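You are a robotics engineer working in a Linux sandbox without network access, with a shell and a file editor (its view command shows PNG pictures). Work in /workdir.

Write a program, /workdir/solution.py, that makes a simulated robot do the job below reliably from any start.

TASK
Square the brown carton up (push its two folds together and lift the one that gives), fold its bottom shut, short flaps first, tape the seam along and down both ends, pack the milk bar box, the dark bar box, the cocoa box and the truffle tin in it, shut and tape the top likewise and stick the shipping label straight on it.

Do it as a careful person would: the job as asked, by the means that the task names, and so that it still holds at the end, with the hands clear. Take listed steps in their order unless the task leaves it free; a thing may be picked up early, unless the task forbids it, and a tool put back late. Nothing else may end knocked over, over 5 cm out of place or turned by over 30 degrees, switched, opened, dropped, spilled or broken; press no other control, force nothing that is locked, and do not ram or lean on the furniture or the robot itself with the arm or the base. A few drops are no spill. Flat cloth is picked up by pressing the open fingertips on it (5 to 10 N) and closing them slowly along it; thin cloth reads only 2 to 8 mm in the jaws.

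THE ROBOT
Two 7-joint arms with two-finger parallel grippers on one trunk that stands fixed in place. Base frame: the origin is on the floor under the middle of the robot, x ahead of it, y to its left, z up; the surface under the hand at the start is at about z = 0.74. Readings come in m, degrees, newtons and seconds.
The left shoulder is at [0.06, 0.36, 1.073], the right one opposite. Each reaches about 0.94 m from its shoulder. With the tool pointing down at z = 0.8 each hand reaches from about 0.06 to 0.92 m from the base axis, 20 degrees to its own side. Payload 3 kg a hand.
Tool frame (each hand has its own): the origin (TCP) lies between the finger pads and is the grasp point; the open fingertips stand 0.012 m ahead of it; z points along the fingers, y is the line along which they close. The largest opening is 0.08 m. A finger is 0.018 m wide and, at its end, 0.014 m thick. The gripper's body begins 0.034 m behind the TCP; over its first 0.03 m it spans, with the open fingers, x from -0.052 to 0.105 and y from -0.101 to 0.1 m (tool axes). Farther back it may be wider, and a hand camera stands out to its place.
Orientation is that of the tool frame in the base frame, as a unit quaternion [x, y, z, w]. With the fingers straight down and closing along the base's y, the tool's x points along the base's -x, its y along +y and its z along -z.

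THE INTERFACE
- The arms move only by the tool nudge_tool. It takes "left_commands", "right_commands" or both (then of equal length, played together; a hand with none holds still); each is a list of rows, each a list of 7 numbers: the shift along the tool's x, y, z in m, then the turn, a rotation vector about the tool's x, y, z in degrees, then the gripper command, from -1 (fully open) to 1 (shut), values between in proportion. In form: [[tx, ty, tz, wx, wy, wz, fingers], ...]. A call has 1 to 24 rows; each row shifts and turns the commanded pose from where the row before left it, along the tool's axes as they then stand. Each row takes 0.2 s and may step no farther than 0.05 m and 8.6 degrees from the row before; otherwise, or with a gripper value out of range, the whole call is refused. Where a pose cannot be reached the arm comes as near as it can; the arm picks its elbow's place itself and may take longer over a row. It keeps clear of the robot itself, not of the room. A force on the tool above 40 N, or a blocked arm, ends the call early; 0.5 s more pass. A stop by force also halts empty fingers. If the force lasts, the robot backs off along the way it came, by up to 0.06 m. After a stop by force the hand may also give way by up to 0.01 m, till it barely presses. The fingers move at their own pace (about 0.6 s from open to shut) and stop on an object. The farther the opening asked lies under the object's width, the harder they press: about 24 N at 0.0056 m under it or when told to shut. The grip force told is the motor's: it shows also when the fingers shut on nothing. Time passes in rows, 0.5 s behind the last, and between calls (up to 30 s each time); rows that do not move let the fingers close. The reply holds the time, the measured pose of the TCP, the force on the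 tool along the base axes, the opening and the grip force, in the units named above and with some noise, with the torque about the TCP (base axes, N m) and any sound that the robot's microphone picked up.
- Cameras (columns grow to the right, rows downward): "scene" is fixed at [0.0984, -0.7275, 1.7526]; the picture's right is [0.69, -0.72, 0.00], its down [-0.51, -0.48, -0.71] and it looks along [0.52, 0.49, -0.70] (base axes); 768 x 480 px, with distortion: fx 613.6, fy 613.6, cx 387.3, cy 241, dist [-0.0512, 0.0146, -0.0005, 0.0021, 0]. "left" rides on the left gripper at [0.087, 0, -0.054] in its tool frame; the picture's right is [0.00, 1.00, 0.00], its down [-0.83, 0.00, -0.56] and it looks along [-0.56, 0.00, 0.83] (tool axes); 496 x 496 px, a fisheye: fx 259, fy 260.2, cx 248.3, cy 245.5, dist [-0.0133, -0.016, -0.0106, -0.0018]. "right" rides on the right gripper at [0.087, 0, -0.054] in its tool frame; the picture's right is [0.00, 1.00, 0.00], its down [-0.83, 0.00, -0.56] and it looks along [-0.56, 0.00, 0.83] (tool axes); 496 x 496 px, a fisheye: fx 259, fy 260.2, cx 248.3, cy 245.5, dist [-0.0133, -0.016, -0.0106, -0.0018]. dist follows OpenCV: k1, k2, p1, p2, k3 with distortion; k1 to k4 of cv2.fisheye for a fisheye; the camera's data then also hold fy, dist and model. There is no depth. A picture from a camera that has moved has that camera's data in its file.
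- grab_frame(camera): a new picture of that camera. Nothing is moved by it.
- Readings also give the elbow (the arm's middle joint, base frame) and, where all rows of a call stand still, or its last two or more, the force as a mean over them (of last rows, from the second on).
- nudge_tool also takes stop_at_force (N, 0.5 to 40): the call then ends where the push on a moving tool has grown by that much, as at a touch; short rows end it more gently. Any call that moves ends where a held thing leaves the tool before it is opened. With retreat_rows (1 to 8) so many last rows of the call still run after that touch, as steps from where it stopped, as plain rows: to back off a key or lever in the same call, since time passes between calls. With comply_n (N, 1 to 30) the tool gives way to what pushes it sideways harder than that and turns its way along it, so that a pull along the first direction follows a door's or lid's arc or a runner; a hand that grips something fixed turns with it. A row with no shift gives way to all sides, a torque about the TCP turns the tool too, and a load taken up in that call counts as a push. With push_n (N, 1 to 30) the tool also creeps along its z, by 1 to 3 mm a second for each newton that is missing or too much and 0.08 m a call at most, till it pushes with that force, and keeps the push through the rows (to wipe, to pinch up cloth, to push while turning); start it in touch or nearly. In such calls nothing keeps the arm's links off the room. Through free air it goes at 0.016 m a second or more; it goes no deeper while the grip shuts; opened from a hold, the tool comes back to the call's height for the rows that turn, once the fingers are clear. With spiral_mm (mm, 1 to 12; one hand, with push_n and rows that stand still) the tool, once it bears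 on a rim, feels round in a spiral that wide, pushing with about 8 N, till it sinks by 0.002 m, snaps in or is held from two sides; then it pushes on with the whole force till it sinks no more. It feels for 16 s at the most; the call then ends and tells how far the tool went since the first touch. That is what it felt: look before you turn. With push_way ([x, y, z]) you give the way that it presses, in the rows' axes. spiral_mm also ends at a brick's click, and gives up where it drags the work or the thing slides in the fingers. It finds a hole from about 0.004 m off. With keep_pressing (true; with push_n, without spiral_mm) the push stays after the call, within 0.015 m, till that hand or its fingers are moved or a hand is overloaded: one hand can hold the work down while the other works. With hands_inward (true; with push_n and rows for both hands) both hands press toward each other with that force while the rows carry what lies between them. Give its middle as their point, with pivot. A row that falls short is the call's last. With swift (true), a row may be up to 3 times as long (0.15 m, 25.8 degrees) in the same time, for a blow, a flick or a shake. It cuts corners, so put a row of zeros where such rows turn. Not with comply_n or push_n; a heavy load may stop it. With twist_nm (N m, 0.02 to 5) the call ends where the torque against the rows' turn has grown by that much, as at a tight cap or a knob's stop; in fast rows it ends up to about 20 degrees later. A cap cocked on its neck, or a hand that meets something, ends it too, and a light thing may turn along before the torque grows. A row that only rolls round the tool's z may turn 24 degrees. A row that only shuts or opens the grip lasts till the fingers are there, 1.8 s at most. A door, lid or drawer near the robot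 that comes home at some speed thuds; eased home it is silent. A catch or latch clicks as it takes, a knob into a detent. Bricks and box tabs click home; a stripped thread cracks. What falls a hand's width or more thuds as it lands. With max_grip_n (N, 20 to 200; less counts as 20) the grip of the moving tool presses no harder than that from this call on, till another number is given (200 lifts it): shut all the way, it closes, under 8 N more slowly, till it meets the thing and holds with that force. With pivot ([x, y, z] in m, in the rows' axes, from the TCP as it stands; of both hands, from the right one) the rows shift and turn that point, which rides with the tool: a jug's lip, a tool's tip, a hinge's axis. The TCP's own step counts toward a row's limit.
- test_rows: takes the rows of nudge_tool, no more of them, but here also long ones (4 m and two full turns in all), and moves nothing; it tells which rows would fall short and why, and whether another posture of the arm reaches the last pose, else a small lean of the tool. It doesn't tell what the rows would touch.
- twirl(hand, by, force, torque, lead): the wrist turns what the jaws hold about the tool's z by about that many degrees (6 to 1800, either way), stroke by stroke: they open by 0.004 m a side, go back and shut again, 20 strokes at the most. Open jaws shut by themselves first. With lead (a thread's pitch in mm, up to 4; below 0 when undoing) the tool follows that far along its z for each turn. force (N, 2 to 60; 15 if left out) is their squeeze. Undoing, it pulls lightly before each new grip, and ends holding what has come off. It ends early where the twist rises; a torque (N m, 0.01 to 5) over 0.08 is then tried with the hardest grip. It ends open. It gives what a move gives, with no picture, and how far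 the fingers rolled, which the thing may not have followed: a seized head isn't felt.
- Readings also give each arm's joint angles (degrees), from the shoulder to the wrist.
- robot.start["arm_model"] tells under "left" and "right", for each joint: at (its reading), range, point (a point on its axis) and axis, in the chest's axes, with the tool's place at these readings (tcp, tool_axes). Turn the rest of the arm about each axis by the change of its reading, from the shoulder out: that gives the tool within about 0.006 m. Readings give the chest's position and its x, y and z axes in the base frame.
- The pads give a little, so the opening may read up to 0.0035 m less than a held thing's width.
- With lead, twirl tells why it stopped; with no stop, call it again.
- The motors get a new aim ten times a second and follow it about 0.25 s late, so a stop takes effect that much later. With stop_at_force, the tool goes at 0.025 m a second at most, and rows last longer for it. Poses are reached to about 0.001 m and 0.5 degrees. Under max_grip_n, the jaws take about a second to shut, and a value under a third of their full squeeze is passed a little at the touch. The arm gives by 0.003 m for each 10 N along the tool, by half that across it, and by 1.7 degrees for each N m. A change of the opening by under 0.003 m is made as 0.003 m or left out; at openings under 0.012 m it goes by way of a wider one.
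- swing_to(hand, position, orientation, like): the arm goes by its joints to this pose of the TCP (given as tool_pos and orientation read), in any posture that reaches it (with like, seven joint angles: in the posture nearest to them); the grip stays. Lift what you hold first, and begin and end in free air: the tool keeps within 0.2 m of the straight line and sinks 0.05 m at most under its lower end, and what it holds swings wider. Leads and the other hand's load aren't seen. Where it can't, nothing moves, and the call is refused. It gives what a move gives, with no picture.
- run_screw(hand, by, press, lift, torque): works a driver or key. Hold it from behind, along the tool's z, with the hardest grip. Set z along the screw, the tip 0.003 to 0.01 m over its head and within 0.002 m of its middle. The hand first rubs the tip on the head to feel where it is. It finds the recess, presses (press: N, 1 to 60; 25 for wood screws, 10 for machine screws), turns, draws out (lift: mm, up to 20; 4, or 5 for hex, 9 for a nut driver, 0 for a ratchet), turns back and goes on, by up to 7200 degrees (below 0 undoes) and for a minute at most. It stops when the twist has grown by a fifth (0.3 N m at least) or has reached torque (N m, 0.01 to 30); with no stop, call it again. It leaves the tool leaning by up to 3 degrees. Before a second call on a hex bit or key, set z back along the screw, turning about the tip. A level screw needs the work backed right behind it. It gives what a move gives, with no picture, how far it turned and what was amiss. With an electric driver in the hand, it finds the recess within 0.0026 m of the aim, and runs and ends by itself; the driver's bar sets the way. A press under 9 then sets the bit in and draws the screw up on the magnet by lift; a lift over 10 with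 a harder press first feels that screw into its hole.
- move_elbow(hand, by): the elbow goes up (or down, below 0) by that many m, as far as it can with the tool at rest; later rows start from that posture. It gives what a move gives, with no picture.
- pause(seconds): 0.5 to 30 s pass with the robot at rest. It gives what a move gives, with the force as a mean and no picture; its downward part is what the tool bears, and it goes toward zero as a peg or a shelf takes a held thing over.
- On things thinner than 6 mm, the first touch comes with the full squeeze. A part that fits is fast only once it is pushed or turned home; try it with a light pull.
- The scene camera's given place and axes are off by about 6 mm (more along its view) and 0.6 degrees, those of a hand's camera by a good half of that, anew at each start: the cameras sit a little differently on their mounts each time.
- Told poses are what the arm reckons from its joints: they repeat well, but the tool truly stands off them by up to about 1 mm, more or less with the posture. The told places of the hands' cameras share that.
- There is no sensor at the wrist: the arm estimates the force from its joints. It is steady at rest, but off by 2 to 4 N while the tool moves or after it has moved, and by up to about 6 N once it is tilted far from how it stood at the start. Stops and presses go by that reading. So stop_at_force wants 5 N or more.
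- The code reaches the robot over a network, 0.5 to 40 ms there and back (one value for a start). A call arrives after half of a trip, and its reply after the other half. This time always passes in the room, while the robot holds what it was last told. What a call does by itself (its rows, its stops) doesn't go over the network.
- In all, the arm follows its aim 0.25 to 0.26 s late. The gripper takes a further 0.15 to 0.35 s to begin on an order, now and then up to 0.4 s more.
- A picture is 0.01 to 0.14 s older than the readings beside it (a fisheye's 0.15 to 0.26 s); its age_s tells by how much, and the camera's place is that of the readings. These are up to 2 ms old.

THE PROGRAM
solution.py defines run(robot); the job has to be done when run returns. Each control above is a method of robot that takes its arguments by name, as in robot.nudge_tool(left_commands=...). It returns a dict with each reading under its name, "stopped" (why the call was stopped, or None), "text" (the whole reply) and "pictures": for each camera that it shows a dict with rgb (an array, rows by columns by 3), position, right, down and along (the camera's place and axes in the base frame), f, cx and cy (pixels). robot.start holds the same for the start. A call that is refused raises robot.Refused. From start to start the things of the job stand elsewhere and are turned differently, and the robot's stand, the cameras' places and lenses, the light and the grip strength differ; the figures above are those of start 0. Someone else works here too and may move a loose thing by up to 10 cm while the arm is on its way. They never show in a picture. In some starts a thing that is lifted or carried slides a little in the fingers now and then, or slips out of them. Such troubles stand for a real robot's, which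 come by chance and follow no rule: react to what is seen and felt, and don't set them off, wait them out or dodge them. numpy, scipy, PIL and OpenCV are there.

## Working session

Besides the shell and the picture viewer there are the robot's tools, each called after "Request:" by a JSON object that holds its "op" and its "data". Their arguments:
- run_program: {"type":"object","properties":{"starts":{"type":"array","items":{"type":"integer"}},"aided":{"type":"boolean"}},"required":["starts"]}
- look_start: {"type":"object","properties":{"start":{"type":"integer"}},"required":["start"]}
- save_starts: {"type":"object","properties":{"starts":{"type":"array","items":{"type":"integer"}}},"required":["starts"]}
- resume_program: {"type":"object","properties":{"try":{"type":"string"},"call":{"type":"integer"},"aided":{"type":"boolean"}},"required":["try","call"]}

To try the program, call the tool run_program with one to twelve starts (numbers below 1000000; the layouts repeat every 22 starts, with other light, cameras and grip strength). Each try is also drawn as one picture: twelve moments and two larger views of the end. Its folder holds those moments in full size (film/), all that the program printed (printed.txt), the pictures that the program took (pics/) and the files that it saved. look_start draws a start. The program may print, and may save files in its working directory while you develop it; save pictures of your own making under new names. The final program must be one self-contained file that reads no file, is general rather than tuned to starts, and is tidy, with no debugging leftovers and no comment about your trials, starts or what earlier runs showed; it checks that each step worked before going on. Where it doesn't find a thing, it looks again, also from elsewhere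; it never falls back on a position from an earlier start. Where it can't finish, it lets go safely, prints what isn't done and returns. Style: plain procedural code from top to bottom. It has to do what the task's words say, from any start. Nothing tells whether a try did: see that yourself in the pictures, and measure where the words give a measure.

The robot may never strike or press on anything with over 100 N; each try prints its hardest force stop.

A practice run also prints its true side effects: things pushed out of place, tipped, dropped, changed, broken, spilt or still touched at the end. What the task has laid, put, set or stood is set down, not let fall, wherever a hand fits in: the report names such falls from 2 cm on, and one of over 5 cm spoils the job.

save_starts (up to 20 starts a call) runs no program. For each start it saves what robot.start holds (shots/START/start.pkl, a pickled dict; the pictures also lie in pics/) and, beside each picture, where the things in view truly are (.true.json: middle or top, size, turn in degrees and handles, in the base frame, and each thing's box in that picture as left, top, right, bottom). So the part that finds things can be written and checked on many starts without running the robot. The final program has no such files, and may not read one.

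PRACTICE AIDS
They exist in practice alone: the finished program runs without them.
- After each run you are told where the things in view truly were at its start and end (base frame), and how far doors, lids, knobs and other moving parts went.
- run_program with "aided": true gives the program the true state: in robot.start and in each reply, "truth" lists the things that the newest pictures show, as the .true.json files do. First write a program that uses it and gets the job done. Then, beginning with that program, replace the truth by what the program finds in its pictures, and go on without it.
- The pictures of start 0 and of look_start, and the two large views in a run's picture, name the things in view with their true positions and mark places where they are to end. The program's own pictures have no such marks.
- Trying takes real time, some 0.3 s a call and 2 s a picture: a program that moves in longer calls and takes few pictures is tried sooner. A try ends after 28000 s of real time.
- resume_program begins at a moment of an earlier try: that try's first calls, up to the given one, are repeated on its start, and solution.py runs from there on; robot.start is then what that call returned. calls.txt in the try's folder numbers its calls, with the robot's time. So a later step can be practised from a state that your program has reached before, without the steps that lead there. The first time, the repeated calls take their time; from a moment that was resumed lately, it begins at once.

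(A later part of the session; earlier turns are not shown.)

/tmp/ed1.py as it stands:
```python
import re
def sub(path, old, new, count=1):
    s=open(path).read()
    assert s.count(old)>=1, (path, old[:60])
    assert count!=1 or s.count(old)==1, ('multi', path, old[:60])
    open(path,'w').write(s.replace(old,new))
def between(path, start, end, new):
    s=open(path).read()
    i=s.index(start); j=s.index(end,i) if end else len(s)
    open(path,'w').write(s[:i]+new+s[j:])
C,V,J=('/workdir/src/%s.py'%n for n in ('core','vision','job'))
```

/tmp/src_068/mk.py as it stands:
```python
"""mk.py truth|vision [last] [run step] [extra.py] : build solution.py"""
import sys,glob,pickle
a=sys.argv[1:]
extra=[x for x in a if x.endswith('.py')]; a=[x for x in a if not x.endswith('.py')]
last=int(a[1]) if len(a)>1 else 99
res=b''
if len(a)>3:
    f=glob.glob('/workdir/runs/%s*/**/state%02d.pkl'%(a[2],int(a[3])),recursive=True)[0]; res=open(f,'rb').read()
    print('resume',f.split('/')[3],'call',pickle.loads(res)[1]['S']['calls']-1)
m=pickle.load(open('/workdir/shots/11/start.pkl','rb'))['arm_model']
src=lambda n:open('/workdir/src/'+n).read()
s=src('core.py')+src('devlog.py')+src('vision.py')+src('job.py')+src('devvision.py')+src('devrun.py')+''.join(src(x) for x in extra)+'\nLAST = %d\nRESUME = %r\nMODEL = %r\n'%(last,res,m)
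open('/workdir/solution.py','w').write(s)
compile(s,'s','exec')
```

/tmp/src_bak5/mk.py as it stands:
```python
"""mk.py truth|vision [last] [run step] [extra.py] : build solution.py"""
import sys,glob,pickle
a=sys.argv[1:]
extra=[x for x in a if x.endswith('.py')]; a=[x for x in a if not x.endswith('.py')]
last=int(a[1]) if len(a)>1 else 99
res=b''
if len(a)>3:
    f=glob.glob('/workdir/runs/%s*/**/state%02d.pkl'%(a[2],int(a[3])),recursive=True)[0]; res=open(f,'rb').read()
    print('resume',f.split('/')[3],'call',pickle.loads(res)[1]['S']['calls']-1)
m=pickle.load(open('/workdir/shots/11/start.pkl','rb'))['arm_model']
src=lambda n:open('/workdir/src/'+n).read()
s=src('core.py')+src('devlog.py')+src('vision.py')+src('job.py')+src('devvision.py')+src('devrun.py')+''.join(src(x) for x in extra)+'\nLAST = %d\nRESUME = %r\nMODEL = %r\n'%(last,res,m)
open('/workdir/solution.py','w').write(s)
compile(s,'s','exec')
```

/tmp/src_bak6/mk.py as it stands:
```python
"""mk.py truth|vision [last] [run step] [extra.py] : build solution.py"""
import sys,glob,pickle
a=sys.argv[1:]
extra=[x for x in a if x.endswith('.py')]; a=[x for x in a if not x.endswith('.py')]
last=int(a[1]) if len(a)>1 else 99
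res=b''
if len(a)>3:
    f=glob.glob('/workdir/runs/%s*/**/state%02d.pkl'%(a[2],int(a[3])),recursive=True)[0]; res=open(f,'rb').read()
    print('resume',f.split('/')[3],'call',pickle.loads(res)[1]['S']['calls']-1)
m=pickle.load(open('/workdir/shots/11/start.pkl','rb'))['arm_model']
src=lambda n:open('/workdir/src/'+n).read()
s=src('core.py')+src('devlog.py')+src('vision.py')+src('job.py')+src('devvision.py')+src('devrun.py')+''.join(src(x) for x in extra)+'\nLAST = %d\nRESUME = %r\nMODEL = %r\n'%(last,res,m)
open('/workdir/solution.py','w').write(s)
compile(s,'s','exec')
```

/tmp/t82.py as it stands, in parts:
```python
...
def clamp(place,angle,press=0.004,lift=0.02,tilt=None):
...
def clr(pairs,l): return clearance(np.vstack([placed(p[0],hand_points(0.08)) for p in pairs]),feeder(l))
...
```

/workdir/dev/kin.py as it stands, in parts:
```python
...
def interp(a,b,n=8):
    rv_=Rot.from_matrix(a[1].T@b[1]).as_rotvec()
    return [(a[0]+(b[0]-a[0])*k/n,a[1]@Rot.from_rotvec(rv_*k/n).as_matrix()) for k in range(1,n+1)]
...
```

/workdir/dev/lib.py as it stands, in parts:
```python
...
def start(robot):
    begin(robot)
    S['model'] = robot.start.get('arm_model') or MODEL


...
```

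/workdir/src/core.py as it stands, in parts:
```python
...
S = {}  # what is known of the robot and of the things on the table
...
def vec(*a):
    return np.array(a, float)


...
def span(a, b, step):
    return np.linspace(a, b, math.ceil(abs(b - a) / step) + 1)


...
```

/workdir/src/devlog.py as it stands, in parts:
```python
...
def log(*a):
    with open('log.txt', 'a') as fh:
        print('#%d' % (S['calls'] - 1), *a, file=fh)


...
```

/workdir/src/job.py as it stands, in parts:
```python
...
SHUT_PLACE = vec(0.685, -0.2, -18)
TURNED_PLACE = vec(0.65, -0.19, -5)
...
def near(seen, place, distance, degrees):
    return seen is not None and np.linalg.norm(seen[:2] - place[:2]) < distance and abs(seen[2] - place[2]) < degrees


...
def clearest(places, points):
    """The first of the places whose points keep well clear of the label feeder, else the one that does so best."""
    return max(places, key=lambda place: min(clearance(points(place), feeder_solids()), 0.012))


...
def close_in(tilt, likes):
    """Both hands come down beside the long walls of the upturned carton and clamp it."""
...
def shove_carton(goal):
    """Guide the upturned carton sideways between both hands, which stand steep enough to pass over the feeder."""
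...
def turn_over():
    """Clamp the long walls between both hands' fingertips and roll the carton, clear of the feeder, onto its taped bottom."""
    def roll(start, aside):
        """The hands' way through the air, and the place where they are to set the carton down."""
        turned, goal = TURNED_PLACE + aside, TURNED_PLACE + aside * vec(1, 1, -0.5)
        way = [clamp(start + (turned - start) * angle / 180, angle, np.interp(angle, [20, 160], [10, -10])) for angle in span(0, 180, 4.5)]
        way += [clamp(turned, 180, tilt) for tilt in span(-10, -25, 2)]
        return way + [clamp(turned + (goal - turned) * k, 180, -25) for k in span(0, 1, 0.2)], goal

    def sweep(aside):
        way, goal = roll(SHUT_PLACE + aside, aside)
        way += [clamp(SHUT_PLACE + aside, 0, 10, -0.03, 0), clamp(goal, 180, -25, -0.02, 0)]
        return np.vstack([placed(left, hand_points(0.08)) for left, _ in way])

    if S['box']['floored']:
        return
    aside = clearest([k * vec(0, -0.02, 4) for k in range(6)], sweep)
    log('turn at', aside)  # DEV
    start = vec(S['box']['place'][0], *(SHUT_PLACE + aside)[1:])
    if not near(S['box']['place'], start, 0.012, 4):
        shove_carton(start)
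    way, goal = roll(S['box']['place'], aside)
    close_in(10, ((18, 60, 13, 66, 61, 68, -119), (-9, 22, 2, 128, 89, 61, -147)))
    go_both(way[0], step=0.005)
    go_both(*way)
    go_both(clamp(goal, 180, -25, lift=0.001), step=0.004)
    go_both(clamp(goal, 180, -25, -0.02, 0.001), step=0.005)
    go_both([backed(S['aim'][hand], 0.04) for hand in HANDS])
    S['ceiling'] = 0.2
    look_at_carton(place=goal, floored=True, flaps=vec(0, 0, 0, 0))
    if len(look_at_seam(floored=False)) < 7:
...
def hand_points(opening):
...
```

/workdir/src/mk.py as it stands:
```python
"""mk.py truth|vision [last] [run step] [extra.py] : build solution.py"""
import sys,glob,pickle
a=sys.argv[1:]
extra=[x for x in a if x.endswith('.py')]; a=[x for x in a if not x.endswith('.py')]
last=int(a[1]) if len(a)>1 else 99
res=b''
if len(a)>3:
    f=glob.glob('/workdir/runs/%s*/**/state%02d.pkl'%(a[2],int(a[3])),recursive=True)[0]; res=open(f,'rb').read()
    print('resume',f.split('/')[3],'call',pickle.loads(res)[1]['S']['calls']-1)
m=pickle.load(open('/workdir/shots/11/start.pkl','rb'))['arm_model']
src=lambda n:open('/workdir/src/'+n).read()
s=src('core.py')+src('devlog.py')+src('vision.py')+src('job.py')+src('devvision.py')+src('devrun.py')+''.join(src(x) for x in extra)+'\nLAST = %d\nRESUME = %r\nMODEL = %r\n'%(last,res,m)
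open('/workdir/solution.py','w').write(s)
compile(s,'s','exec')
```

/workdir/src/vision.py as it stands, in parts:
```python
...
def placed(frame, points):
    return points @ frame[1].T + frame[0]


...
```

```bash
cd /workdir; cat > /tmp/t85.py <<'EOF'
__name__='x'
exec(open('/tmp/t82.py').read())
L=[(0.77,0.013,3),(0.76,-0.05,0),(0.8,-0.05,-20),(0.8,0.02,20),(0.8,0.1,0),(0.849,-0.039,-10),(0.83,0.075,-3)]
print(L)
for yaw,prof in ((4,([20,160],[10,-10])),(4,([20,140,180],[10,-10,-20])),(2,([20,140,180],[10,-10,-20])),(0,([20,140,180],[10,-10,-20])),(2,([20,120,170],[10,-8,-25]))):
  print(yaw,prof)
  for k in (0,2,3,4,5):
    aside=k*vec(0,-0.02,yaw); s,t=SHUT_PLACE+aside,TURNED_PLACE+aside
    A=[clamp(s,0,-0.03,0,10)]+[clamp(s+(t-s)*a/180,a,tilt=np.interp(a,*prof)) for a in span(0,90,9)]
    B=[clamp(s+(t-s)*a/180,a,tilt=np.interp(a,*prof)) for a in span(90,180,9)]
    out=[]
    for P in (A,B,[clamp(t,180,-0.02,0,-25)],[clamp(TURNED_PLACE+aside*vec(1,1,0),180,-0.02,0,-25)]): out.append([int(1e3*clr(P,l)) for l in L[:5]])
    print('  ',k,*out)
EOF
python3 /tmp/t85.py
```

```text
[[-164.  -99. -164.    6. -164.  -33. -209.]
 [ 164.   99.  164.  174.  164.  179.  119.]]
[(0.77, 0.013, 3), (0.76, -0.05, 0), (0.8, -0.05, -20), (0.8, 0.02, 20), (0.8, 0.1, 0), (0.849, -0.039, -10), (0.83, 0.075, -3)]
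4 ([20, 160], [10, -10])
   0 [-29, -28, -7, -4, 10] [-5, -7, -5, 0, 10] [-5, -11, -7, -2, 24] [-5, -11, -7, -2, 24]
   2 [-1, -10, 0, 16, 23] [4, -5, -2, 14, 23] [2, -11, -7, 13, 61] [-3, -11, -11, 9, 30]
   3 [12, -4, 9, 16, 32] [12, -2, 1, 30, 48] [13, -7, 4, 30, 80] [-2, -6, -4, 16, 37]
   4 [19, -4, 16, 23, 35] [28, 0, 17, 51, 75] [18, -3, 16, 48, 101] [3, -6, 2, 27, 43]
   5 [23, 9, 18, 35, 50] [48, 3, 34, 72, 103] [37, 0, 34, 69, 124] [13, -6, 9, 32, 55]
4 ([20, 140, 180], [10, -10, -20])
   0 [-29, -28, -7, -4, 10] [-2, -7, 0, 10, 10] [-5, -11, -7, -2, 24] [-5, -11, -7, -2, 24]
   2 [-1, -10, 2, 16, 28] [10, 3, 5, 20, 28] [2, -11, -7, 13, 61] [-3, -11, -11, 9, 30]
   3 [16, -4, 11, 16, 32] [16, 3, 16, 35, 52] [13, -7, 4, 30, 80] [-2, -6, -4, 16, 37]
   4 [19, -4, 16, 23, 35] [33, 10, 25, 56, 79] [18, -3, 16, 48, 101] [3, -6, 2, 27, 43]
   5 [23, 9, 18, 35, 50] [53, 18, 41, 76, 107] [37, 0, 34, 69, 124] [13, -6, 9, 32, 55]
2 ([20, 140, 180], [10, -10, -20])
   0 [-29, -28, -7, -4, 10] [-2, -7, 0, 10, 10] [-5, -11, -7, -2, 24] [-5, -11, -7, -2, 24]
   2 [-12, -25, -4, 6, 17] [10, 0, 7, 10, 17] [2, -11, -7, 6, 45] [-3, -11, -11, 9, 30]
   3 [-1, -17, -4, 12, 32] [10, 5, 13, 12, 35] [9, -11, 0, 15, 57] [-2, -6, -4, 16, 37]
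   4 [10, -10, 1, 20, 36] [10, 10, 19, 24, 56] [16, -4, 6, 26, 71] [3, -6, 2, 27, 43]
   5 [11, -3, 16, 24, 42] [11, 10, 27, 39, 76] [27, 2, 13, 42, 86] [13, -6, 9, 32, 55]
0 ([20, 140, 180], [10, -10, -20])
   0 [-29, -28, -7, -4, 10] [-2, -7, 0, 10, 10] [-5, -11, -7, -2, 24] [-5, -11, -7, -2, 24]
   2 [-16, -34, -4, 1, 17] [1, -7, 9, 10, 17] [-3, -11, -11, 9, 30] [-3, -11, -11, 9, 30]
   3 [-1, -34, -4, 10, 25] [9, -7, 10, 10, 25] [-2, -6, -4, 16, 37] [-2, -6, -4, 16, 37]
   4 [10, -32, -10, 10, 35] [10, 1, 10, 10, 42] [3, -6, 2, 27, 43] [3, -6, 2, 27, 43]
   5 [10, -21, -6, 10, 43] [10, 1, 10, 10, 61] [13, -6, 9, 32, 55] [13, -6, 9, 32, 55]
2 ([20, 120, 170], [10, -8, -25])
   0 [-29, -28, -7, -4, 10] [0, -7, 5, 10, 10] [-5, -11, -7, -2, 24] [-5, -11, -7, -2, 24]
   2 [-12, -25, -4, 6, 17] [10, 1, 10, 11, 17] [2, -11, -7, 6, 45] [-3, -11, -11, 9, 30]
   3 [-1, -17, -4, 14, 32] [10, 7, 16, 14, 36] [9, -11, 0, 15, 57] [-2, -6, -4, 16, 37]
   4 [10, -10, 1, 20, 36] [10, 10, 23, 27, 56] [16, -4, 6, 26, 71] [3, -6, 2, 27, 43]
   5 [13, -3, 16, 24, 42] [13, 10, 29, 42, 77] [27, 2, 13, 42, 86] [13, -6, 9, 32, 55]
```

```bash
cd /workdir; cat > /tmp/e.py <<'EOF'
exec(open('/tmp/ed1.py').read())
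between(J, "    def roll(start, aside):", "    if S['box']['floored']:\n        return\n    aside", '''    def roll(start, goal):
        way = [clamp(start + (goal - start) * angle / 180, angle, np.interp(angle, [20, 160], [10, -10])) for angle in span(0, 180, 4.5)]
        return way + [clamp(goal, 180, tilt) for tilt in span(-10, -25, 2)]

    def sweep(ends):
        way = [clamp(ends[0], 0, 10, -0.03, 0), *roll(*ends), clamp(ends[1], 180, -25, -0.02, 0)]
        return np.vstack([placed(left, hand_points(0.08)) for left, _ in way])

''')
between(J, "    aside = clearest([k * vec(0, -0.02, 4)", "    close_in(10,", '''    start, goal = clearest([(SHUT_PLACE + k * vec(0, -0.02, 4), TURNED_PLACE + k * vec(0, -0.02, 2)) for k in range(6)], sweep)
    log('turn at', start, goal)  # DEV
    start[0] = S['box']['place'][0]
    if not near(S['box']['place'], start, 0.012, 4):
        shove_carton(start)
    way = roll(S['box']['place'], goal)
''')
EOF
python3 /tmp/e.py; python3 src/mk.py vision; cat > /tmp/t85.py <<'EOF'
__name__='x'
exec(open('/tmp/t82.py').read())
L=[(0.77,0.013,3),(0.76,-0.05,0),(0.8,-0.05,-20),(0.8,0.02,20),(0.8,0.1,0),(0.849,-0.039,-10),(0.83,0.075,-3),(0.858,-0.004,0),(0.863,0.006,-16),(0.875,0.068,-31)]
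for prof in (([20,160],[10,-10]),([20,140,180],[10,-10,-20])):
  for k in range(6):
    s,t=SHUT_PLACE+k*vec(0,-0.02,4),TURNED_PLACE+k*vec(0,-0.02,2)
    P=[clamp(s,0,-0.03,0,10)]+[clamp(s+(t-s)*a/180,a,tilt=np.interp(a,*prof)) for a in span(0,180,9)]+[clamp(t,180,tilt=-18),clamp(t,180,-0.02,0,-25)]
    print('  ',k,[int(1e3*clr(P,l)) for l in L])
EOF
python3 /tmp/t85.py
```

```text
[[-164.  -99. -164.    6. -164.  -33. -209.]
 [ 164.   99.  164.  174.  164.  179.  119.]]
   0 [-29, -28, -7, -4, 10, 16, 14, 16, 16, 24]
   1 [-13, -22, -7, 0, 10, 18, 23, 20, 20, 28]
   2 [-1, -11, -7, 5, 18, 27, 26, 31, 29, 37]
   3 [9, -11, 0, 15, 32, 34, 29, 40, 43, 51]
   4 [13, -4, 4, 23, 35, 37, 42, 43, 50, 72]
   5 [23, 2, 13, 35, 50, 40, 60, 53, 63, 97]
   0 [-29, -28, -7, -4, 10, 16, 18, 16, 16, 24]
   1 [-13, -22, -7, 0, 10, 18, 23, 20, 20, 28]
   2 [-1, -11, -7, 6, 21, 27, 26, 31, 29, 37]
   3 [9, -11, 0, 15, 32, 34, 29, 40, 43, 51]
   4 [16, -4, 6, 23, 35, 37, 42, 43, 50, 72]
   5 [23, 2, 13, 35, 50, 40, 60, 53, 63, 97]
```

```bash
cd /workdir; ls; ls src; cat src/mk.py; cat src/x12.py; wc -l src/core.py src/vision.py src/job.py
```

```text
dev
pics
runs
shots
solution.py
src
start0
tools_show.py
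core.py
devlog.py
devrun.py
devvision.py
dry.py
final.py
job.py
mk.py
truthfind.py
vision.py
x1.py
x10.py
x11.py
x12.py
x2.py
x3.py
x4.py
x5.py
x6.py
x7.py
x8.py
x9.py
"""mk.py truth|vision [last] [run step] [extra.py] : build solution.py"""
import sys,glob,pickle
a=sys.argv[1:]
extra=[x for x in a if x.endswith('.py')]; a=[x for x in a if not x.endswith('.py')]
last=int(a[1]) if len(a)>1 else 99
res=b''
if len(a)>3:
    f=glob.glob('/workdir/runs/%s*/**/state%02d.pkl'%(a[2],int(a[3])),recursive=True)[0]; res=open(f,'rb').read()
    print('resume',f.split('/')[3],'call',pickle.loads(res)[1]['S']['calls']-1)
m=pickle.load(open('/workdir/shots/11/start.pkl','rb'))['arm_model']
src=lambda n:open('/workdir/src/'+n).read()
s=src('core.py')+src('devlog.py')+src('vision.py')+src('job.py')+src('devvision.py')+src('devrun.py')+''.join(src(x) for x in extra)+'\nLAST = %d\nRESUME = %r\nMODEL = %r\n'%(last,res,m)
open('/workdir/solution.py','w').write(s)
compile(s,'s','exec')


_clearest = clearest


def clearest(places, points):
    real = S['label']
    if real[0] > 0.8:
        S['label'] = vec(0.76, -0.05, 0) if real[1] > 0.1 else vec(0.8, -0.05, -20) if real[1] > 0 else real
    place = _clearest(places, points)
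    S['label'] = real
    return place


_go_both2 = go_both


def go_both3(*pairs, **options):
    if S.get('phase') == 2 and len(pairs) > 40 and 0 < S['label'][1] < 0.1 and S['label'][0] > 0.8 and not S.get('broke'):
        S['broke'] = True
        _go_both2(*pairs[:-2], **options)
        raise Trouble('broken off on purpose')
    return _go_both2(*pairs, **options)
  257 src/core.py
  444 src/vision.py
 1263 src/job.py
 1964 total
```

```bash
cd /workdir; grep -n "^def " src/job.py
```

```text
16:def centre_height(floored):
20:def box_frame(place=None, raised=0.0):
25:def lying_frame(place, a):
30:def hinge(side):
35:def rise(*hands):
45:def stand_by(hand):
51:def holds(hand, gap):
55:def release(hand):
61:def set_down(hand, pose):
68:def above(pose):
72:def in_turn(looks):
77:def watch(what, target, find):
92:def peer(hand, what, looks, find):
103:def near(seen, place, distance, degrees):
107:def look_at_carton(**expected):
119:def approach(pair, opening):
129:def clearest(places, points):
134:def beside_feeder(place):
140:def slide_flat(start, goal):
157:def fold_poses(place, a, rock=0.0, apart=0.0, below=0.012, raised=0.0):
169:def open_flat(flat):
206:def flap_pinch(side, a, along, lean=0, bend=0):
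213:def check_pinch(*hands):
218:def stand_up(place, a):
242:def erect():
260:def long_pinches(frame, a, bends=(0, 0)):
264:def pinch_long_flaps():
273:def slide_by_flaps(place, a, bends=(0, 0), raised=0.0):
280:def splay_long_flaps(bends):
290:def release_flaps():
295:def slide_carton(place):
303:def set_square():
320:def flap_push(side, angle, lean, radius, out=0.0, face=1):
331:def fold_short_flaps():
346:def fold_long_flaps():
385:def gun_frame(place, lie=0):
390:def gun_parking():
396:def gun_grasp(place):
400:def look_at_gun():
408:def gun_lies_at(place, distance, degrees):
412:def is_free(pose, opening=0.05):
424:def get_over(pose):
430:def grip_gun(grasp, thickness=0.0215):
452:def poke(*ways):
467:def pull_gun():
480:def push_gun():
488:def tip_gun():
521:def right_gun():
556:def take_gun():
574:def carry_gun(pose, like=None):
582:def lay_gun(place):
590:def check_gun():
602:def roller_pose(run, slope, press):
613:def roll_on(stretch, start, end, slope, press, most, more):
626:def run_tape():
691:def look_at_seam(floored):
698:def tape_seam():
712:def clamp(place, angle, tilt, press=0.004, lift=0.02):
725:def close_in(tilt, likes):
738:def shove_carton(goal):
748:def turn_over():
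780:def open_top():
808:def half_size(name):
812:def width(name):
816:def good_frame(name, place):
823:def block(low, high, pitch=0.012):
829:def hand_points(opening):
838:def clearance(points, solids):
847:def feeder_solids():
852:def solids_near(name, goods, carton):
863:def grasp_on(name, pitch, along, depth, roll=0, yaw=0):
870:def grasp_yaws(name):
874:def stands(name):
878:def moving_grasps(name):
886:def grasp_room(name, pose, solids):
891:def best_grasp(name, place, grasps, solids, margin=0.0):
901:def packing_grasp(name, goods, carton, margin=0.0):
906:def outline(name, place):
911:def lies_well(name, goods, margin=0.0):
917:def obstacles(name, carton):
923:def fits(name, place, solids, gap):
928:def free_place(name, grasp, carton):
944:def slide_out(name, carton):
974:def grasp_room_at_best(name, place, solids):
979:def take_good(name, grasp):
1001:def move_good(name, carton=None):
1022:def look_at_goods(*needed):
1043:def make_room():
1057:def packing_pose(name, raised, aside):
1067:def stow(name):
1091:def lies_inside(name):
1098:def pack(name):
1123:def label_pinch(frame, along, up, pitch):
1128:def look_at_label():
1133:def take_label():
1149:def stick_label():
1180:def survey():
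1203:def let_go():
1222:def attempt(step, *arguments):
1240:def run(robot):
```

```bash
cd /workdir; sed -n 1,260p src/job.py
```

```text
# ---------------------------------------------------------------- the carton
# Its frame lies amid the walls: x along the long walls away from the robot, y to the left, z toward
# the flaps that are worked on. A flap's angle is 0 when it goes on straight from its wall, 90 when shut.

FLAT_PLACE = vec(0.65, -0.21, 5)
LYING_PLACE = vec(0.68, -0.22, 30)
STANDING_PLACE = vec(0.67, -0.215, -45)
SHUT_PLACE = vec(0.685, -0.2, -18)
TURNED_PLACE = vec(0.65, -0.19, -5)
PACK_PLACE = vec(0.64, -0.163, -35)
ASIDE_PLACE = vec(0.65, -0.27, -35)


def centre_height(floored):
    return 0.0522 if floored else 0.126


def box_frame(place=None, raised=0.0):
    box = S['box']
    return upright(box['place'] if place is None else place, TABLE + centre_height(box['floored']) + raised)


def lying_frame(place, a):
    R = rot(Z, place[2]) @ np.column_stack([-Y, Z, -X])
    return vec(place[0], place[1], TABLE) + R @ vec(0.075 * cos(a), 0.0036 + 0.075 * sin(a), 0), R


def hinge(side):
    """The middle of the hinge of the flap on the wall whose outward normal is side."""
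    return side * 0.112 + Z * 0.047 if side[0] else side * 0.0767 + Z * 0.051


def rise(*hands):
    """Take the hands up above the carton, and nearer to the trunk where the arm would be stretched."""
    tops = {hand: at_height(S['aim'][hand], max(TABLE + S['ceiling'] + 0.03, S['aim'][hand][0][2])) for hand in hands}
    for hand in hands:
        for _ in range(6):
            if solve(hand, tops[hand], reading(hand, 'joint angles'), 0) is None:
                tops[hand] = shifted(tops[hand], -0.015 * X)
    go(**{hand: [top] for hand, top in tops.items()})


def stand_by(hand):
    """Take a hand out of the other's way."""
    rise(hand)
    travel(hand, (vec(0.5, 0.4 if hand == 'left' else -0.5, 1.08), axes(-Z, Y)))


def holds(hand, gap):
    return abs(reading(hand, 'finger_gap') - gap) < 0.004


def release(hand):
    set_jaws(**{hand: min(0.08, reading(hand, 'finger_gap') + 0.016)})
    del S['loads'][hand]
    go_one(hand, backed(S['aim'][hand], 0.01), shifted(backed(S['aim'][hand], 0.01), 0.09 * Z))


def set_down(hand, pose):
    """Lower what a hand holds onto the table at this pose and let go of it."""
    go_one(hand, shifted(pose, 0.03 * Z), step=0.03)
    go_one(hand, shifted(pose, -0.001 * Z), touch=8)
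    release(hand)


def above(pose):
    return at_height(pose, max(TABLE + S['ceiling'] + 0.06, pose[0][2]))


def in_turn(looks):
    """The looks, beginning with another one each time that the same trouble has come again."""
    return np.roll(looks, -S['repeats'], 0)


def watch(what, target, find):
    """Both hands withdraw and look at the target from their own sides; if find sees nothing, from elsewhere."""
    rise(*HANDS)
    S['jaws'].update(left=0.08, right=0.08)
    apart = [max(0, 0.2 - side * (S['aim'][hand][0][1] - target[1])) * side * Y for hand, side in zip(HANDS, (1, -1))]
    go_both([shifted(S['aim'][hand], by) for hand, by in zip(HANDS, apart)])
    for bearing, tilt in in_turn([(45, 42), (70, 40), (40, 52)]):
        for hand, side in zip(HANDS, (1, -1)):
            aim_camera(hand, target, -side * bearing, tilt, 0.45)
        found = find([picture(hand) for hand in HANDS])
        if found is not None:
            return found
    raise Trouble('%s is not to be seen' % what)


def peer(hand, what, looks, find):
    """One hand takes one look (x, y, bearing, tilt) at the table after another, until find sees the thing."""
    rise(hand)
    for x, y, bearing, tilt in in_turn(looks):
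        aim_camera(hand, vec(x, y, TABLE), bearing, tilt, 0.4)
        found = find([picture(hand)])
        if found is not None:
            return found
    raise Trouble('%s is not to be seen' % what)


def near(seen, place, distance, degrees):
    return seen is not None and np.linalg.norm(seen[:2] - place[:2]) < distance and abs(seen[2] - place[2]) < degrees


def look_at_carton(**expected):
    """Find the carton anew: on its side, as long as it has not been seen standing, else on its end."""
    def find(views):
        lying = S['lying'] and find_lying(views, *S['lying'])
        box = S['box'] if lying else find_box(views, S['box'])
        return box and (lying, box)

    S['box'].update(expected)
    middle = vec(0.69, -0.25) if S['lying'] else S['box']['place'][:2]
    S['lying'], S['box'] = watch('the carton', vec(*middle, TABLE + min(S['ceiling'] / 2, 0.126 - 0.06 * S['box']['floored'])), find)


def approach(pair, opening):
    """Both hands go above their poses."""
    top = TABLE + S['ceiling'] + 0.04
    S['jaws'].update(left=opening, right=opening)
    for hand, pose in reversed(list(zip(HANDS, pair))):
        travel(hand, at_height(pose, max(top, pose[0][2])))


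# ---------------------------------------------------------------- squaring the carton up

def clearest(places, points):
    """The first of the places whose points keep well clear of the label feeder, else the one that does so best."""
    return max(places, key=lambda place: min(clearance(points(place), feeder_solids()), 0.012))


def beside_feeder(place):
    """A place for the lying carton, as much farther right as its left fold and the hand there need."""
    fold = block((-0.127, 0.1, 0.01), (0.127, 0.15, 0.05))
    return clearest([place - by * Y for by in span(0, 0.04, 0.01)], lambda place: placed(upright(place), fold))


def slide_flat(start, goal):
    """Drag the flat carton under the right hand's fingertips; it turns only as long as it slides, so to and fro."""
    def press(place, height):
        return on(upright(place), (vec(0, -0.075, 0.012 + height), axes(-Z, -X)))

    stand_by('left')
    travel('right', press(start, 0.12))
    go_one('right', press(start, 0.03))
    if not go_one('right', press(start, 0.004), touch=6):
        height = S['at']['right'][0][2] - TABLE - 0.012 - 0.003
        shares = span(0, 1, 4 / max(abs(goal[2] - start[2]), 1))[1:-1]
        way = [start + (goal - start) * k + 0.012 * (-1) ** i * X for i, k in enumerate(shares)]
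        go_one('right', *[press(place, height) for place in [start, *way, goal]], step=0.01, turn=2)
        log('drag', dev('right'), '%.4f' % height)  # DEV
        S['lying'] = goal, S['lying'][1]


def fold_poses(place, a, rock=0.0, apart=0.0, below=0.012, raised=0.0):
    """Fingers against the two folds of the lying carton, opened to the angle a and rocked on its corner."""
    board = 0.0036
    corner = vec(-0.11, board * max(cos(rock), cos(a - rock) if rock > 17 else 0))
    left = corner + 0.22 * vec(cos(rock), sin(rock))
    right = corner + 0.15 * vec(-cos(a - rock), sin(a - rock))
    out = board * max(sin(a - rock), sin(rock)) + apart + 0.009
    frame = upright(place, TABLE + raised)
    return [on(frame, (vec(0, left[0] + out, left[1] - board + 0.013), axes(-Z, X))),
            on(frame, (vec(0, right[0] - out, max(0.001, right[1] - below) + 0.012), axes(-Z, -X)))]


def open_flat(flat):
    """Push the two folds together, lift the one that gives and open the carton past square."""
    def folds(*where, place=flat, **how):
        return [shifted(pose, up * Z) for pose, up in zip(fold_poses(place, *where, **how), ups)]

    def opening(a):
        squeeze, below = np.interp(a, [8, 20, 40, 60], [S['squeeze'], 0.009, 0.006, 0.002]), np.interp(a, [26, 45], [0.007, 0.012])
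        return folds(a, max(0, a - 47), -squeeze, below)

    def easing(a):
        return folds(a, max(0, a - 49), np.interp(a, [45, 56], [0.015, -0.002]), raised=np.interp(a, [66, 72], [0.001, 0.003]),
                     place=flat + (goal - flat) * min((96 - a) / 24, 1))

    goal = beside_feeder(LYING_PLACE)
    approach(fold_poses(flat, 0, apart=0.012, raised=0.1), 0.08)
    go_both(fold_poses(flat, 0, apart=0.012, raised=0.035))
    seen = find_lying([picture(hand) for hand in HANDS], *S['lying'])
    expect(seen and near(seen[0], flat, 0.01, 3), 'the flat carton is not where it was')
    go_both(fold_poses(flat, 0, apart=0.012, raised=0.008), step=0.01)
    go_both(fold_poses(flat, 0, apart=0.012, raised=-0.003), step=0.001)
    ups = [S['at'][hand][0][2] - TABLE - 0.012 for hand in HANDS]  # as felt on the table
    log('felt', np.array(ups) * 1e3, dev('left'), dev('right'))  # DEV
    expect(max(ups) < 0.004, 'the fingers do not get down beside the folds')
    S['ceiling'] = 0.27
    try:
        go_both(folds(0, apart=0.012, raised=0.0005), folds(0), step=0.003)
        go_both(opening(2), step=0.001)
        go_both(*[opening(a) for a in np.r_[span(2, 26, 1.1), span(29, 96, 3)]])
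        go_both(*[easing(a) for a in np.r_[span(96, 72, 1.5), span(70, 45, 2)]])
    except Trouble:
        S['squeeze'] -= 0.001
        go_both([shifted(S['aim'][hand], side * 0.05 * Y + 0.002 * Z) for hand, side in zip(HANDS, (1, -1))], step=0.01)
        raise
    S['squeeze'] = min(S['squeeze'] + 0.001, 0.0175)  # in case that no fold gave
    S['ceiling'], S['lying'] = 0.14, (goal, 41)


def flap_pinch(side, a, along, lean=0, bend=0):
    """Jaws on the rim of the left (side 1) or right (-1) long flap, bent outward by bend."""
    B = rot(X, -side * bend)
    root = vec(side * 0.075 * cos(a) + along, side * 0.075 * sin(a), 0.051)
    return root + B @ vec(0, side * 0.0018, 0.063), B @ rot(Y, lean) @ axes(-Z, Y)


def check_pinch(*hands):
    for hand in hands:
        expect(0.0012 < reading(hand, 'finger_gap') < 0.007, 'the %s jaws do not hold the flap' % hand)


def stand_up(place, a):
    """Take the lying carton by its upper bottom flap and stand it on its top flaps."""
    start, end = lying_frame(place, a), upright(STANDING_PLACE, TABLE + 0.126)
    pinch = flap_pinch(1, a, -0.075 * cos(a))
    entry = on(start, (pinch[0], rot(X, -12) @ pinch[1]))
    stand_by('left')
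    S['jaws']['right'] = 0.05
    travel('right', shifted(backed(entry, 0.07), 0.2 * Z), like=(-37, 27, 18, 151, 129, 82, -93))
    go_one('right', backed(entry, 0.06), entry, step=0.02)
    set_jaws(right=0)
    check_pinch('right')
    S['ceiling'] = 0.26
    way = []
    for k in span(0, 1, 0.067)[1:]:
        R = rot(Z, (STANDING_PLACE[2] + 90 - place[2]) * k) @ rot(start[1][:, 0], -90 * k) @ start[1]
        height = 0.127 * sin(90 * k) + (0.075 * sin(a) + 0.004) * cos(90 * k) + 0.012
        way.append(on(at_height((start[0] + (end[0] - start[0]) * k, R), TABLE + height), pinch))
    go_one('right', *way)
    check_pinch('right')
    go_one('right', on(end, pinch), step=0.003)
    set_jaws(right=0.03)
    S['box']['a'] = a + 9


def erect():
    """Bring the flat carton to where both hands reach its folds, open it and stand it up."""
    for _ in range(12):
        if not S['lying']:
            return
        place, a = S['lying']
        S['ceiling'] = max(0.08, 0.04 + 0.15 * sin(a))
        goal = vec(*beside_feeder(FLAT_PLACE)[:2], np.clip(place[2], 5, 12))
        if a > 25 and near(place, beside_feeder(LYING_PLACE), 0.04, 12):
            stand_up(place, a)
        elif near(place, goal, 0.012, 8):
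            open_flat(place)
        else:
            slide_flat(place, goal)
        look_at_carton()
    raise Trouble('the carton does not come to stand')


def long_pinches(frame, a, bends=(0, 0)):
```

```bash
cd /workdir; sed -n 688,806p src/job.py; sed -n 1175,1263p src/job.py
```

```text
    go_one('right', shifted(roller_pose(edge, 70, -0.06), frame[1] @ vec(0.05, -0.2, 0)), upended)


def look_at_seam(floored):
    """The stretches that show no tape, on top of the carton as it stands before or after being turned over."""
    frame = upright(S['box']['place'], TABLE + centre_height(floored))
    aim_camera('left', frame[0], S['box']['place'][2] - 27, 42, 0.45)
    return bare_stretches(picture('left'), frame)


def tape_seam():
    rest = S['gun_home'] if S['box']['floored'] else gun_parking()
    if S['bare'] or not gun_lies_at(rest, 0.03, 20):
        take_gun()
        if S['bare']:
            run_tape()
        lay_gun(rest)
    look_at_carton(flaps=vec(90, 90, 90, 90))
    S['bare'] = S['bare'] & {0, 1, 2} | look_at_seam(S['box']['floored'])
    expect(not S['bare'], 'the tape does not hold all along')


# ---------------------------------------------------------------- turning the carton over

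def clamp(place, angle, tilt, press=0.004, lift=0.02):
    """Both hands' fingertips, tilted toward its taped end, against the long walls of the carton that is rolled by an angle."""
    height = 0.1136 * sin(angle) + max(0.126 * cos(angle), -0.053 * cos(angle)) + lift
    frame = on(upright(place, TABLE + height), (np.zeros(3), rot(Y, angle)))
    pair = []
    for side in (1, -1):
        z, x = -side * cos(tilt) * Y - sin(tilt) * Z, side * sin(tilt) * Y - cos(tilt) * Z
        edge = 0.009 * np.sign(tilt)
        tip = vec(0, side * (0.0785 - press), edge - 0.008) + edge * x
        pair.append(on(frame, (tip - 0.012 * z, axes(z, np.cross(z, x)))))
    return pair


def close_in(tilt, likes):
    """Both hands come down beside the long walls of the upturned carton and clamp it."""
    wide = clamp(S['box']['place'], 0, tilt, -0.03, 0)
    S['jaws'].update(left=0.08, right=0.08)
    for hand, pose, like in zip(HANDS, wide, likes):
        travel(hand, shifted(backed(pose, 0.02), 0.2 * cos(tilt) * Z), like=like)
    go_both(wide)
    go_both(clamp(S['box']['place'], 0, tilt, lift=0), step=0.004)
    spread, asked = (np.linalg.norm(poses['left'][0] - poses['right'][0]) for poses in (S['at'], S['aim']))
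    log('clamp %.1f' % (1e3 * (spread - asked)), dev('left'), dev('right'))  # DEV
    expect(spread - asked > 0.003, 'the carton is not between the hands')


def shove_carton(goal):
    """Guide the upturned carton sideways between both hands, which stand steep enough to pass over the feeder."""
    start = S['box']['place']
    close_in(48, ((28, 55, 0, 60, 45, 61, -101), (1, 18, 0, 122, 65, 42, -124)))
    go_both(*[clamp(start + (goal - start) * k, 0, 48, lift=0) for k in span(0, 1, 0.07)])
    go_both(clamp(goal, 0, 48, -0.02, 0), step=0.005)
    look_at_carton(place=goal)
    expect(near(S['box']['place'], goal, 0.03, 4), 'the carton has not come along')


def turn_over():
    """Clamp the long walls between both hands' fingertips and roll the carton, clear of the feeder, onto its taped bottom."""
    def roll(start, goal):
        way = [clamp(start + (goal - start) * angle / 180, angle, np.interp(angle, [20, 160], [10, -10])) for angle in span(0, 180, 4.5)]
        return way + [clamp(goal, 180, tilt) for tilt in span(-10, -25, 2)]

    def sweep(ends):
        way = [clamp(ends[0], 0, 10, -0.03, 0), *roll(*ends), clamp(ends[1], 180, -25, -0.02, 0)]
        return np.vstack([placed(left, hand_points(0.08)) for left, _ in way])

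    if S['box']['floored']:
        return
    start, goal = clearest([(SHUT_PLACE + k * vec(0, -0.02, 4), TURNED_PLACE + k * vec(0, -0.02, 2)) for k in range(6)], sweep)
    log('turn at', start, goal)  # DEV
    start[0] = S['box']['place'][0]
    if not near(S['box']['place'], start, 0.012, 4):
        shove_carton(start)
    way = roll(S['box']['place'], goal)
    close_in(10, ((18, 60, 13, 66, 61, 68, -119), (-9, 22, 2, 128, 89, 61, -147)))
    go_both(way[0], step=0.005)
    go_both(*way)
    go_both(clamp(goal, 180, -25, lift=0.001), step=0.004)
    go_both(clamp(goal, 180, -25, -0.02, 0.001), step=0.005)
    go_both([backed(S['aim'][hand], 0.04) for hand in HANDS])
    S['ceiling'] = 0.2
    look_at_carton(place=goal, floored=True, flaps=vec(0, 0, 0, 0))
    if len(look_at_seam(floored=False)) < 7:
        S['box'].update(floored=False, flaps=vec(90, 90, 90, 90))
        raise Trouble('the carton has not turned over')
    stand_by('left')


def open_top():
    """Bring the carton to where the left hand can fill it and bend its top flaps outward."""
    def pair(angle, out=0.0):
        return [flap_push(side, angle, lean, 0.055, out, -1) for side, lean in ((-X, 22), (X, 0))]

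    pinch_long_flaps()
    slide_by_flaps(PACK_PLACE, S['box']['a'])
    splay_long_flaps(vec(62, 80))
    look_at_carton()
    approach(pair(0, 0.012), 0.05)
    go_both(pair(0, 0.012), step=0.02)
    go_both(*[pair(angle) for angle in span(0, -90, 6)])
    go_both(*[pair(angle) for angle in span(-90, -30, 10)])
    look_at_carton(flaps=np.r_[-44, -44, S['box']['flaps'][2:]])
    expect(S['box']['flaps'].max() < -18, 'a top flap is in the way')


# ---------------------------------------------------------------- the goods

GOOD_TINTS = {'milk bar box': 'green', 'dark bar box': 'blue', 'cocoa box': 'orange', 'truffle tin': 'red'}
GOODS = tuple(GOOD_TINTS)
# How each is packed: the grasp's pitch, place and depth, then its place, droop and roll in the carton.
PACKING = {'milk bar box': (29, -0.47, 0.002, vec(0.061, -0.016, 0.0072), 13, 18),
           'dark bar box': (29, -0.47, 0.002, vec(-0.061, -0.016, 0.0072), 13, -18),
           'cocoa box': (34, -0.69, 0.002, vec(0, -0.011, 0.0036), 24, 0),
           'truffle tin': (20, 0.0, 0.006, vec(0, -0.007, 0.0036), 0, 0)}

    expect(near(seen, place, 0.02, 8), 'the label is not straight')


# ---------------------------------------------------------------- the job

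def survey():
    """Each hand looks round from above its side of the table, to check its camera and to find the things."""
    go(**{hand: [at_height(S['aim'][hand], 1.08)] for hand in HANDS})
    views = {hand: [] for hand in HANDS}
    for hand, side, point in (('right', -1, vec(0.62, -0.42, 1.13)), ('left', 1, vec(0.62, 0.12, 1.13))):
        for bearing, tilt in ((0, 12), (60, 30), (-60, 30), (0, 42)):
            travel(hand, camera_pose(point, side * bearing, tilt, 0))
            views[hand].append(picture(hand))
        calibrate(views[hand], [])
    lying, S['gun'] = find_lying(views['right'] + views['left'], None, 2), find_gun(views['right'])
    S['goods'] = {name: find_good(views['left'], name) for name in GOODS}
    flat = 'board', lambda x: lying_shape(np.r_[x, 1.5]), lying and lying[0]
    calibrate(views['right'], [flat, ('red', gun_shape(0), S['gun'] and S['gun'][0])])
    calibrate(views['left'], [flat] + [(GOOD_TINTS[name], good_shape(name), S['goods'][name]) for name in GOODS])
    S['lying'], S['edges'], S['label'] = lying or S['lying'], find_edges(views['left']), find_label(views['left'])
    if lying is None:
        look_at_carton()
    look_at_gun()
    S['gun_home'] = S['gun'][0]
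    if S['label'] is None:
        look_at_label()


def let_go():
    """After a mishap: take both hands clear of the work, and set down what they still carry."""
    for hand in HANDS:
        pose = S['aim'][hand]
        if hand in S['loads']:
            go_one(hand, shifted(pose, 0.06 * Z), step=0.02)
        elif pose[0][2] < TABLE + S['ceiling'] + 0.03:
            set_jaws(**{hand: S['jaws'][hand] or 0.04})
            go_one(hand, backed(pose, 0.03), step=0.02)
    rise(*HANDS)
    for hand, pose in list(S['loads'].items()):
        if reading(hand, 'finger_gap') > 0.01:
            stand_by('left' if hand == 'right' else 'right')
            go_one(hand, shifted(S['aim'][hand], (pose[0][1] - S['aim'][hand][0][1]) * 0.6 * Y))
            travel(hand, above(pose))
            set_down(hand, pose)
    S['loads'] = {}


def attempt(step, *arguments):
    """Do a step; where it goes wrong, let go, look at the carton anew and try again. Tells whether it got done."""
    troubles, S['repeats'] = [], 0
    while len(troubles) < 8:
        try:
            if troubles:
                let_go()
                look_at_carton()
            step(*arguments)
            return True
        except Trouble as trouble:
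            print('%s: %s' % (step.__name__, trouble))
            dev_trouble()  # DEV
            S['repeats'] = troubles.count(str(trouble))
            troubles.append(str(trouble))
    return False


def run(robot):
    S.update(robot=robot, chest=vec(*robot.start['chest position']), at={}, heard='', jaws=dict(left=0.08, right=0.08), loads={},
             mounts={hand: (np.zeros(3), np.eye(3)) for hand in HANDS}, greys={}, ceiling=0.08, squeeze=0.0155, lying=(None, 2),
             halves={name: half_size(name) for name in GOODS}, astray=set(),
             box={'place': STANDING_PLACE, 'a': 50, 'floored': False, 'flaps': np.zeros(4)})
    robot.start.setdefault('arm_model', MODEL)  # DEV
    S['model'] = {hand: {key: np.array(value) for key, value in robot.start['arm_model'][hand].items()} for hand in HANDS}
    note(robot.start)
    S['aim'] = dict(S['at'])
    job = [('finding the things', survey), ('making room', make_room),
           ('opening the carton', erect), ('squaring it up', set_square),
           ('folding the short bottom flaps', fold_short_flaps), ('folding the long bottom flaps', fold_long_flaps),
           ('taping the bottom', tape_seam), ('turning the carton over', turn_over), ('opening its top', open_top),
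           *[('packing the ' + name, pack, name) for name in GOODS],
           ('folding the short top flaps', fold_short_flaps), ('sliding the carton back', slide_carton, SHUT_PLACE),
           ('folding the long top flaps', fold_long_flaps), ('taping the top', tape_seam), ('sticking the label on', stick_label)]
    for i, (_, *step) in enumerate(job):
        if not dev_step(i, job): continue  # DEV
        if not attempt(*step):
            attempt(let_go)
            print('Not done: %s.' % ', '.join(what for what, *_ in job[i:]))
            return
    dev_step(len(job), job)  # DEV
    print('The carton is packed, taped and labelled.')
```

```bash
cd /workdir; python3 src/mk.py vision 9
```

```text
(no output)
```

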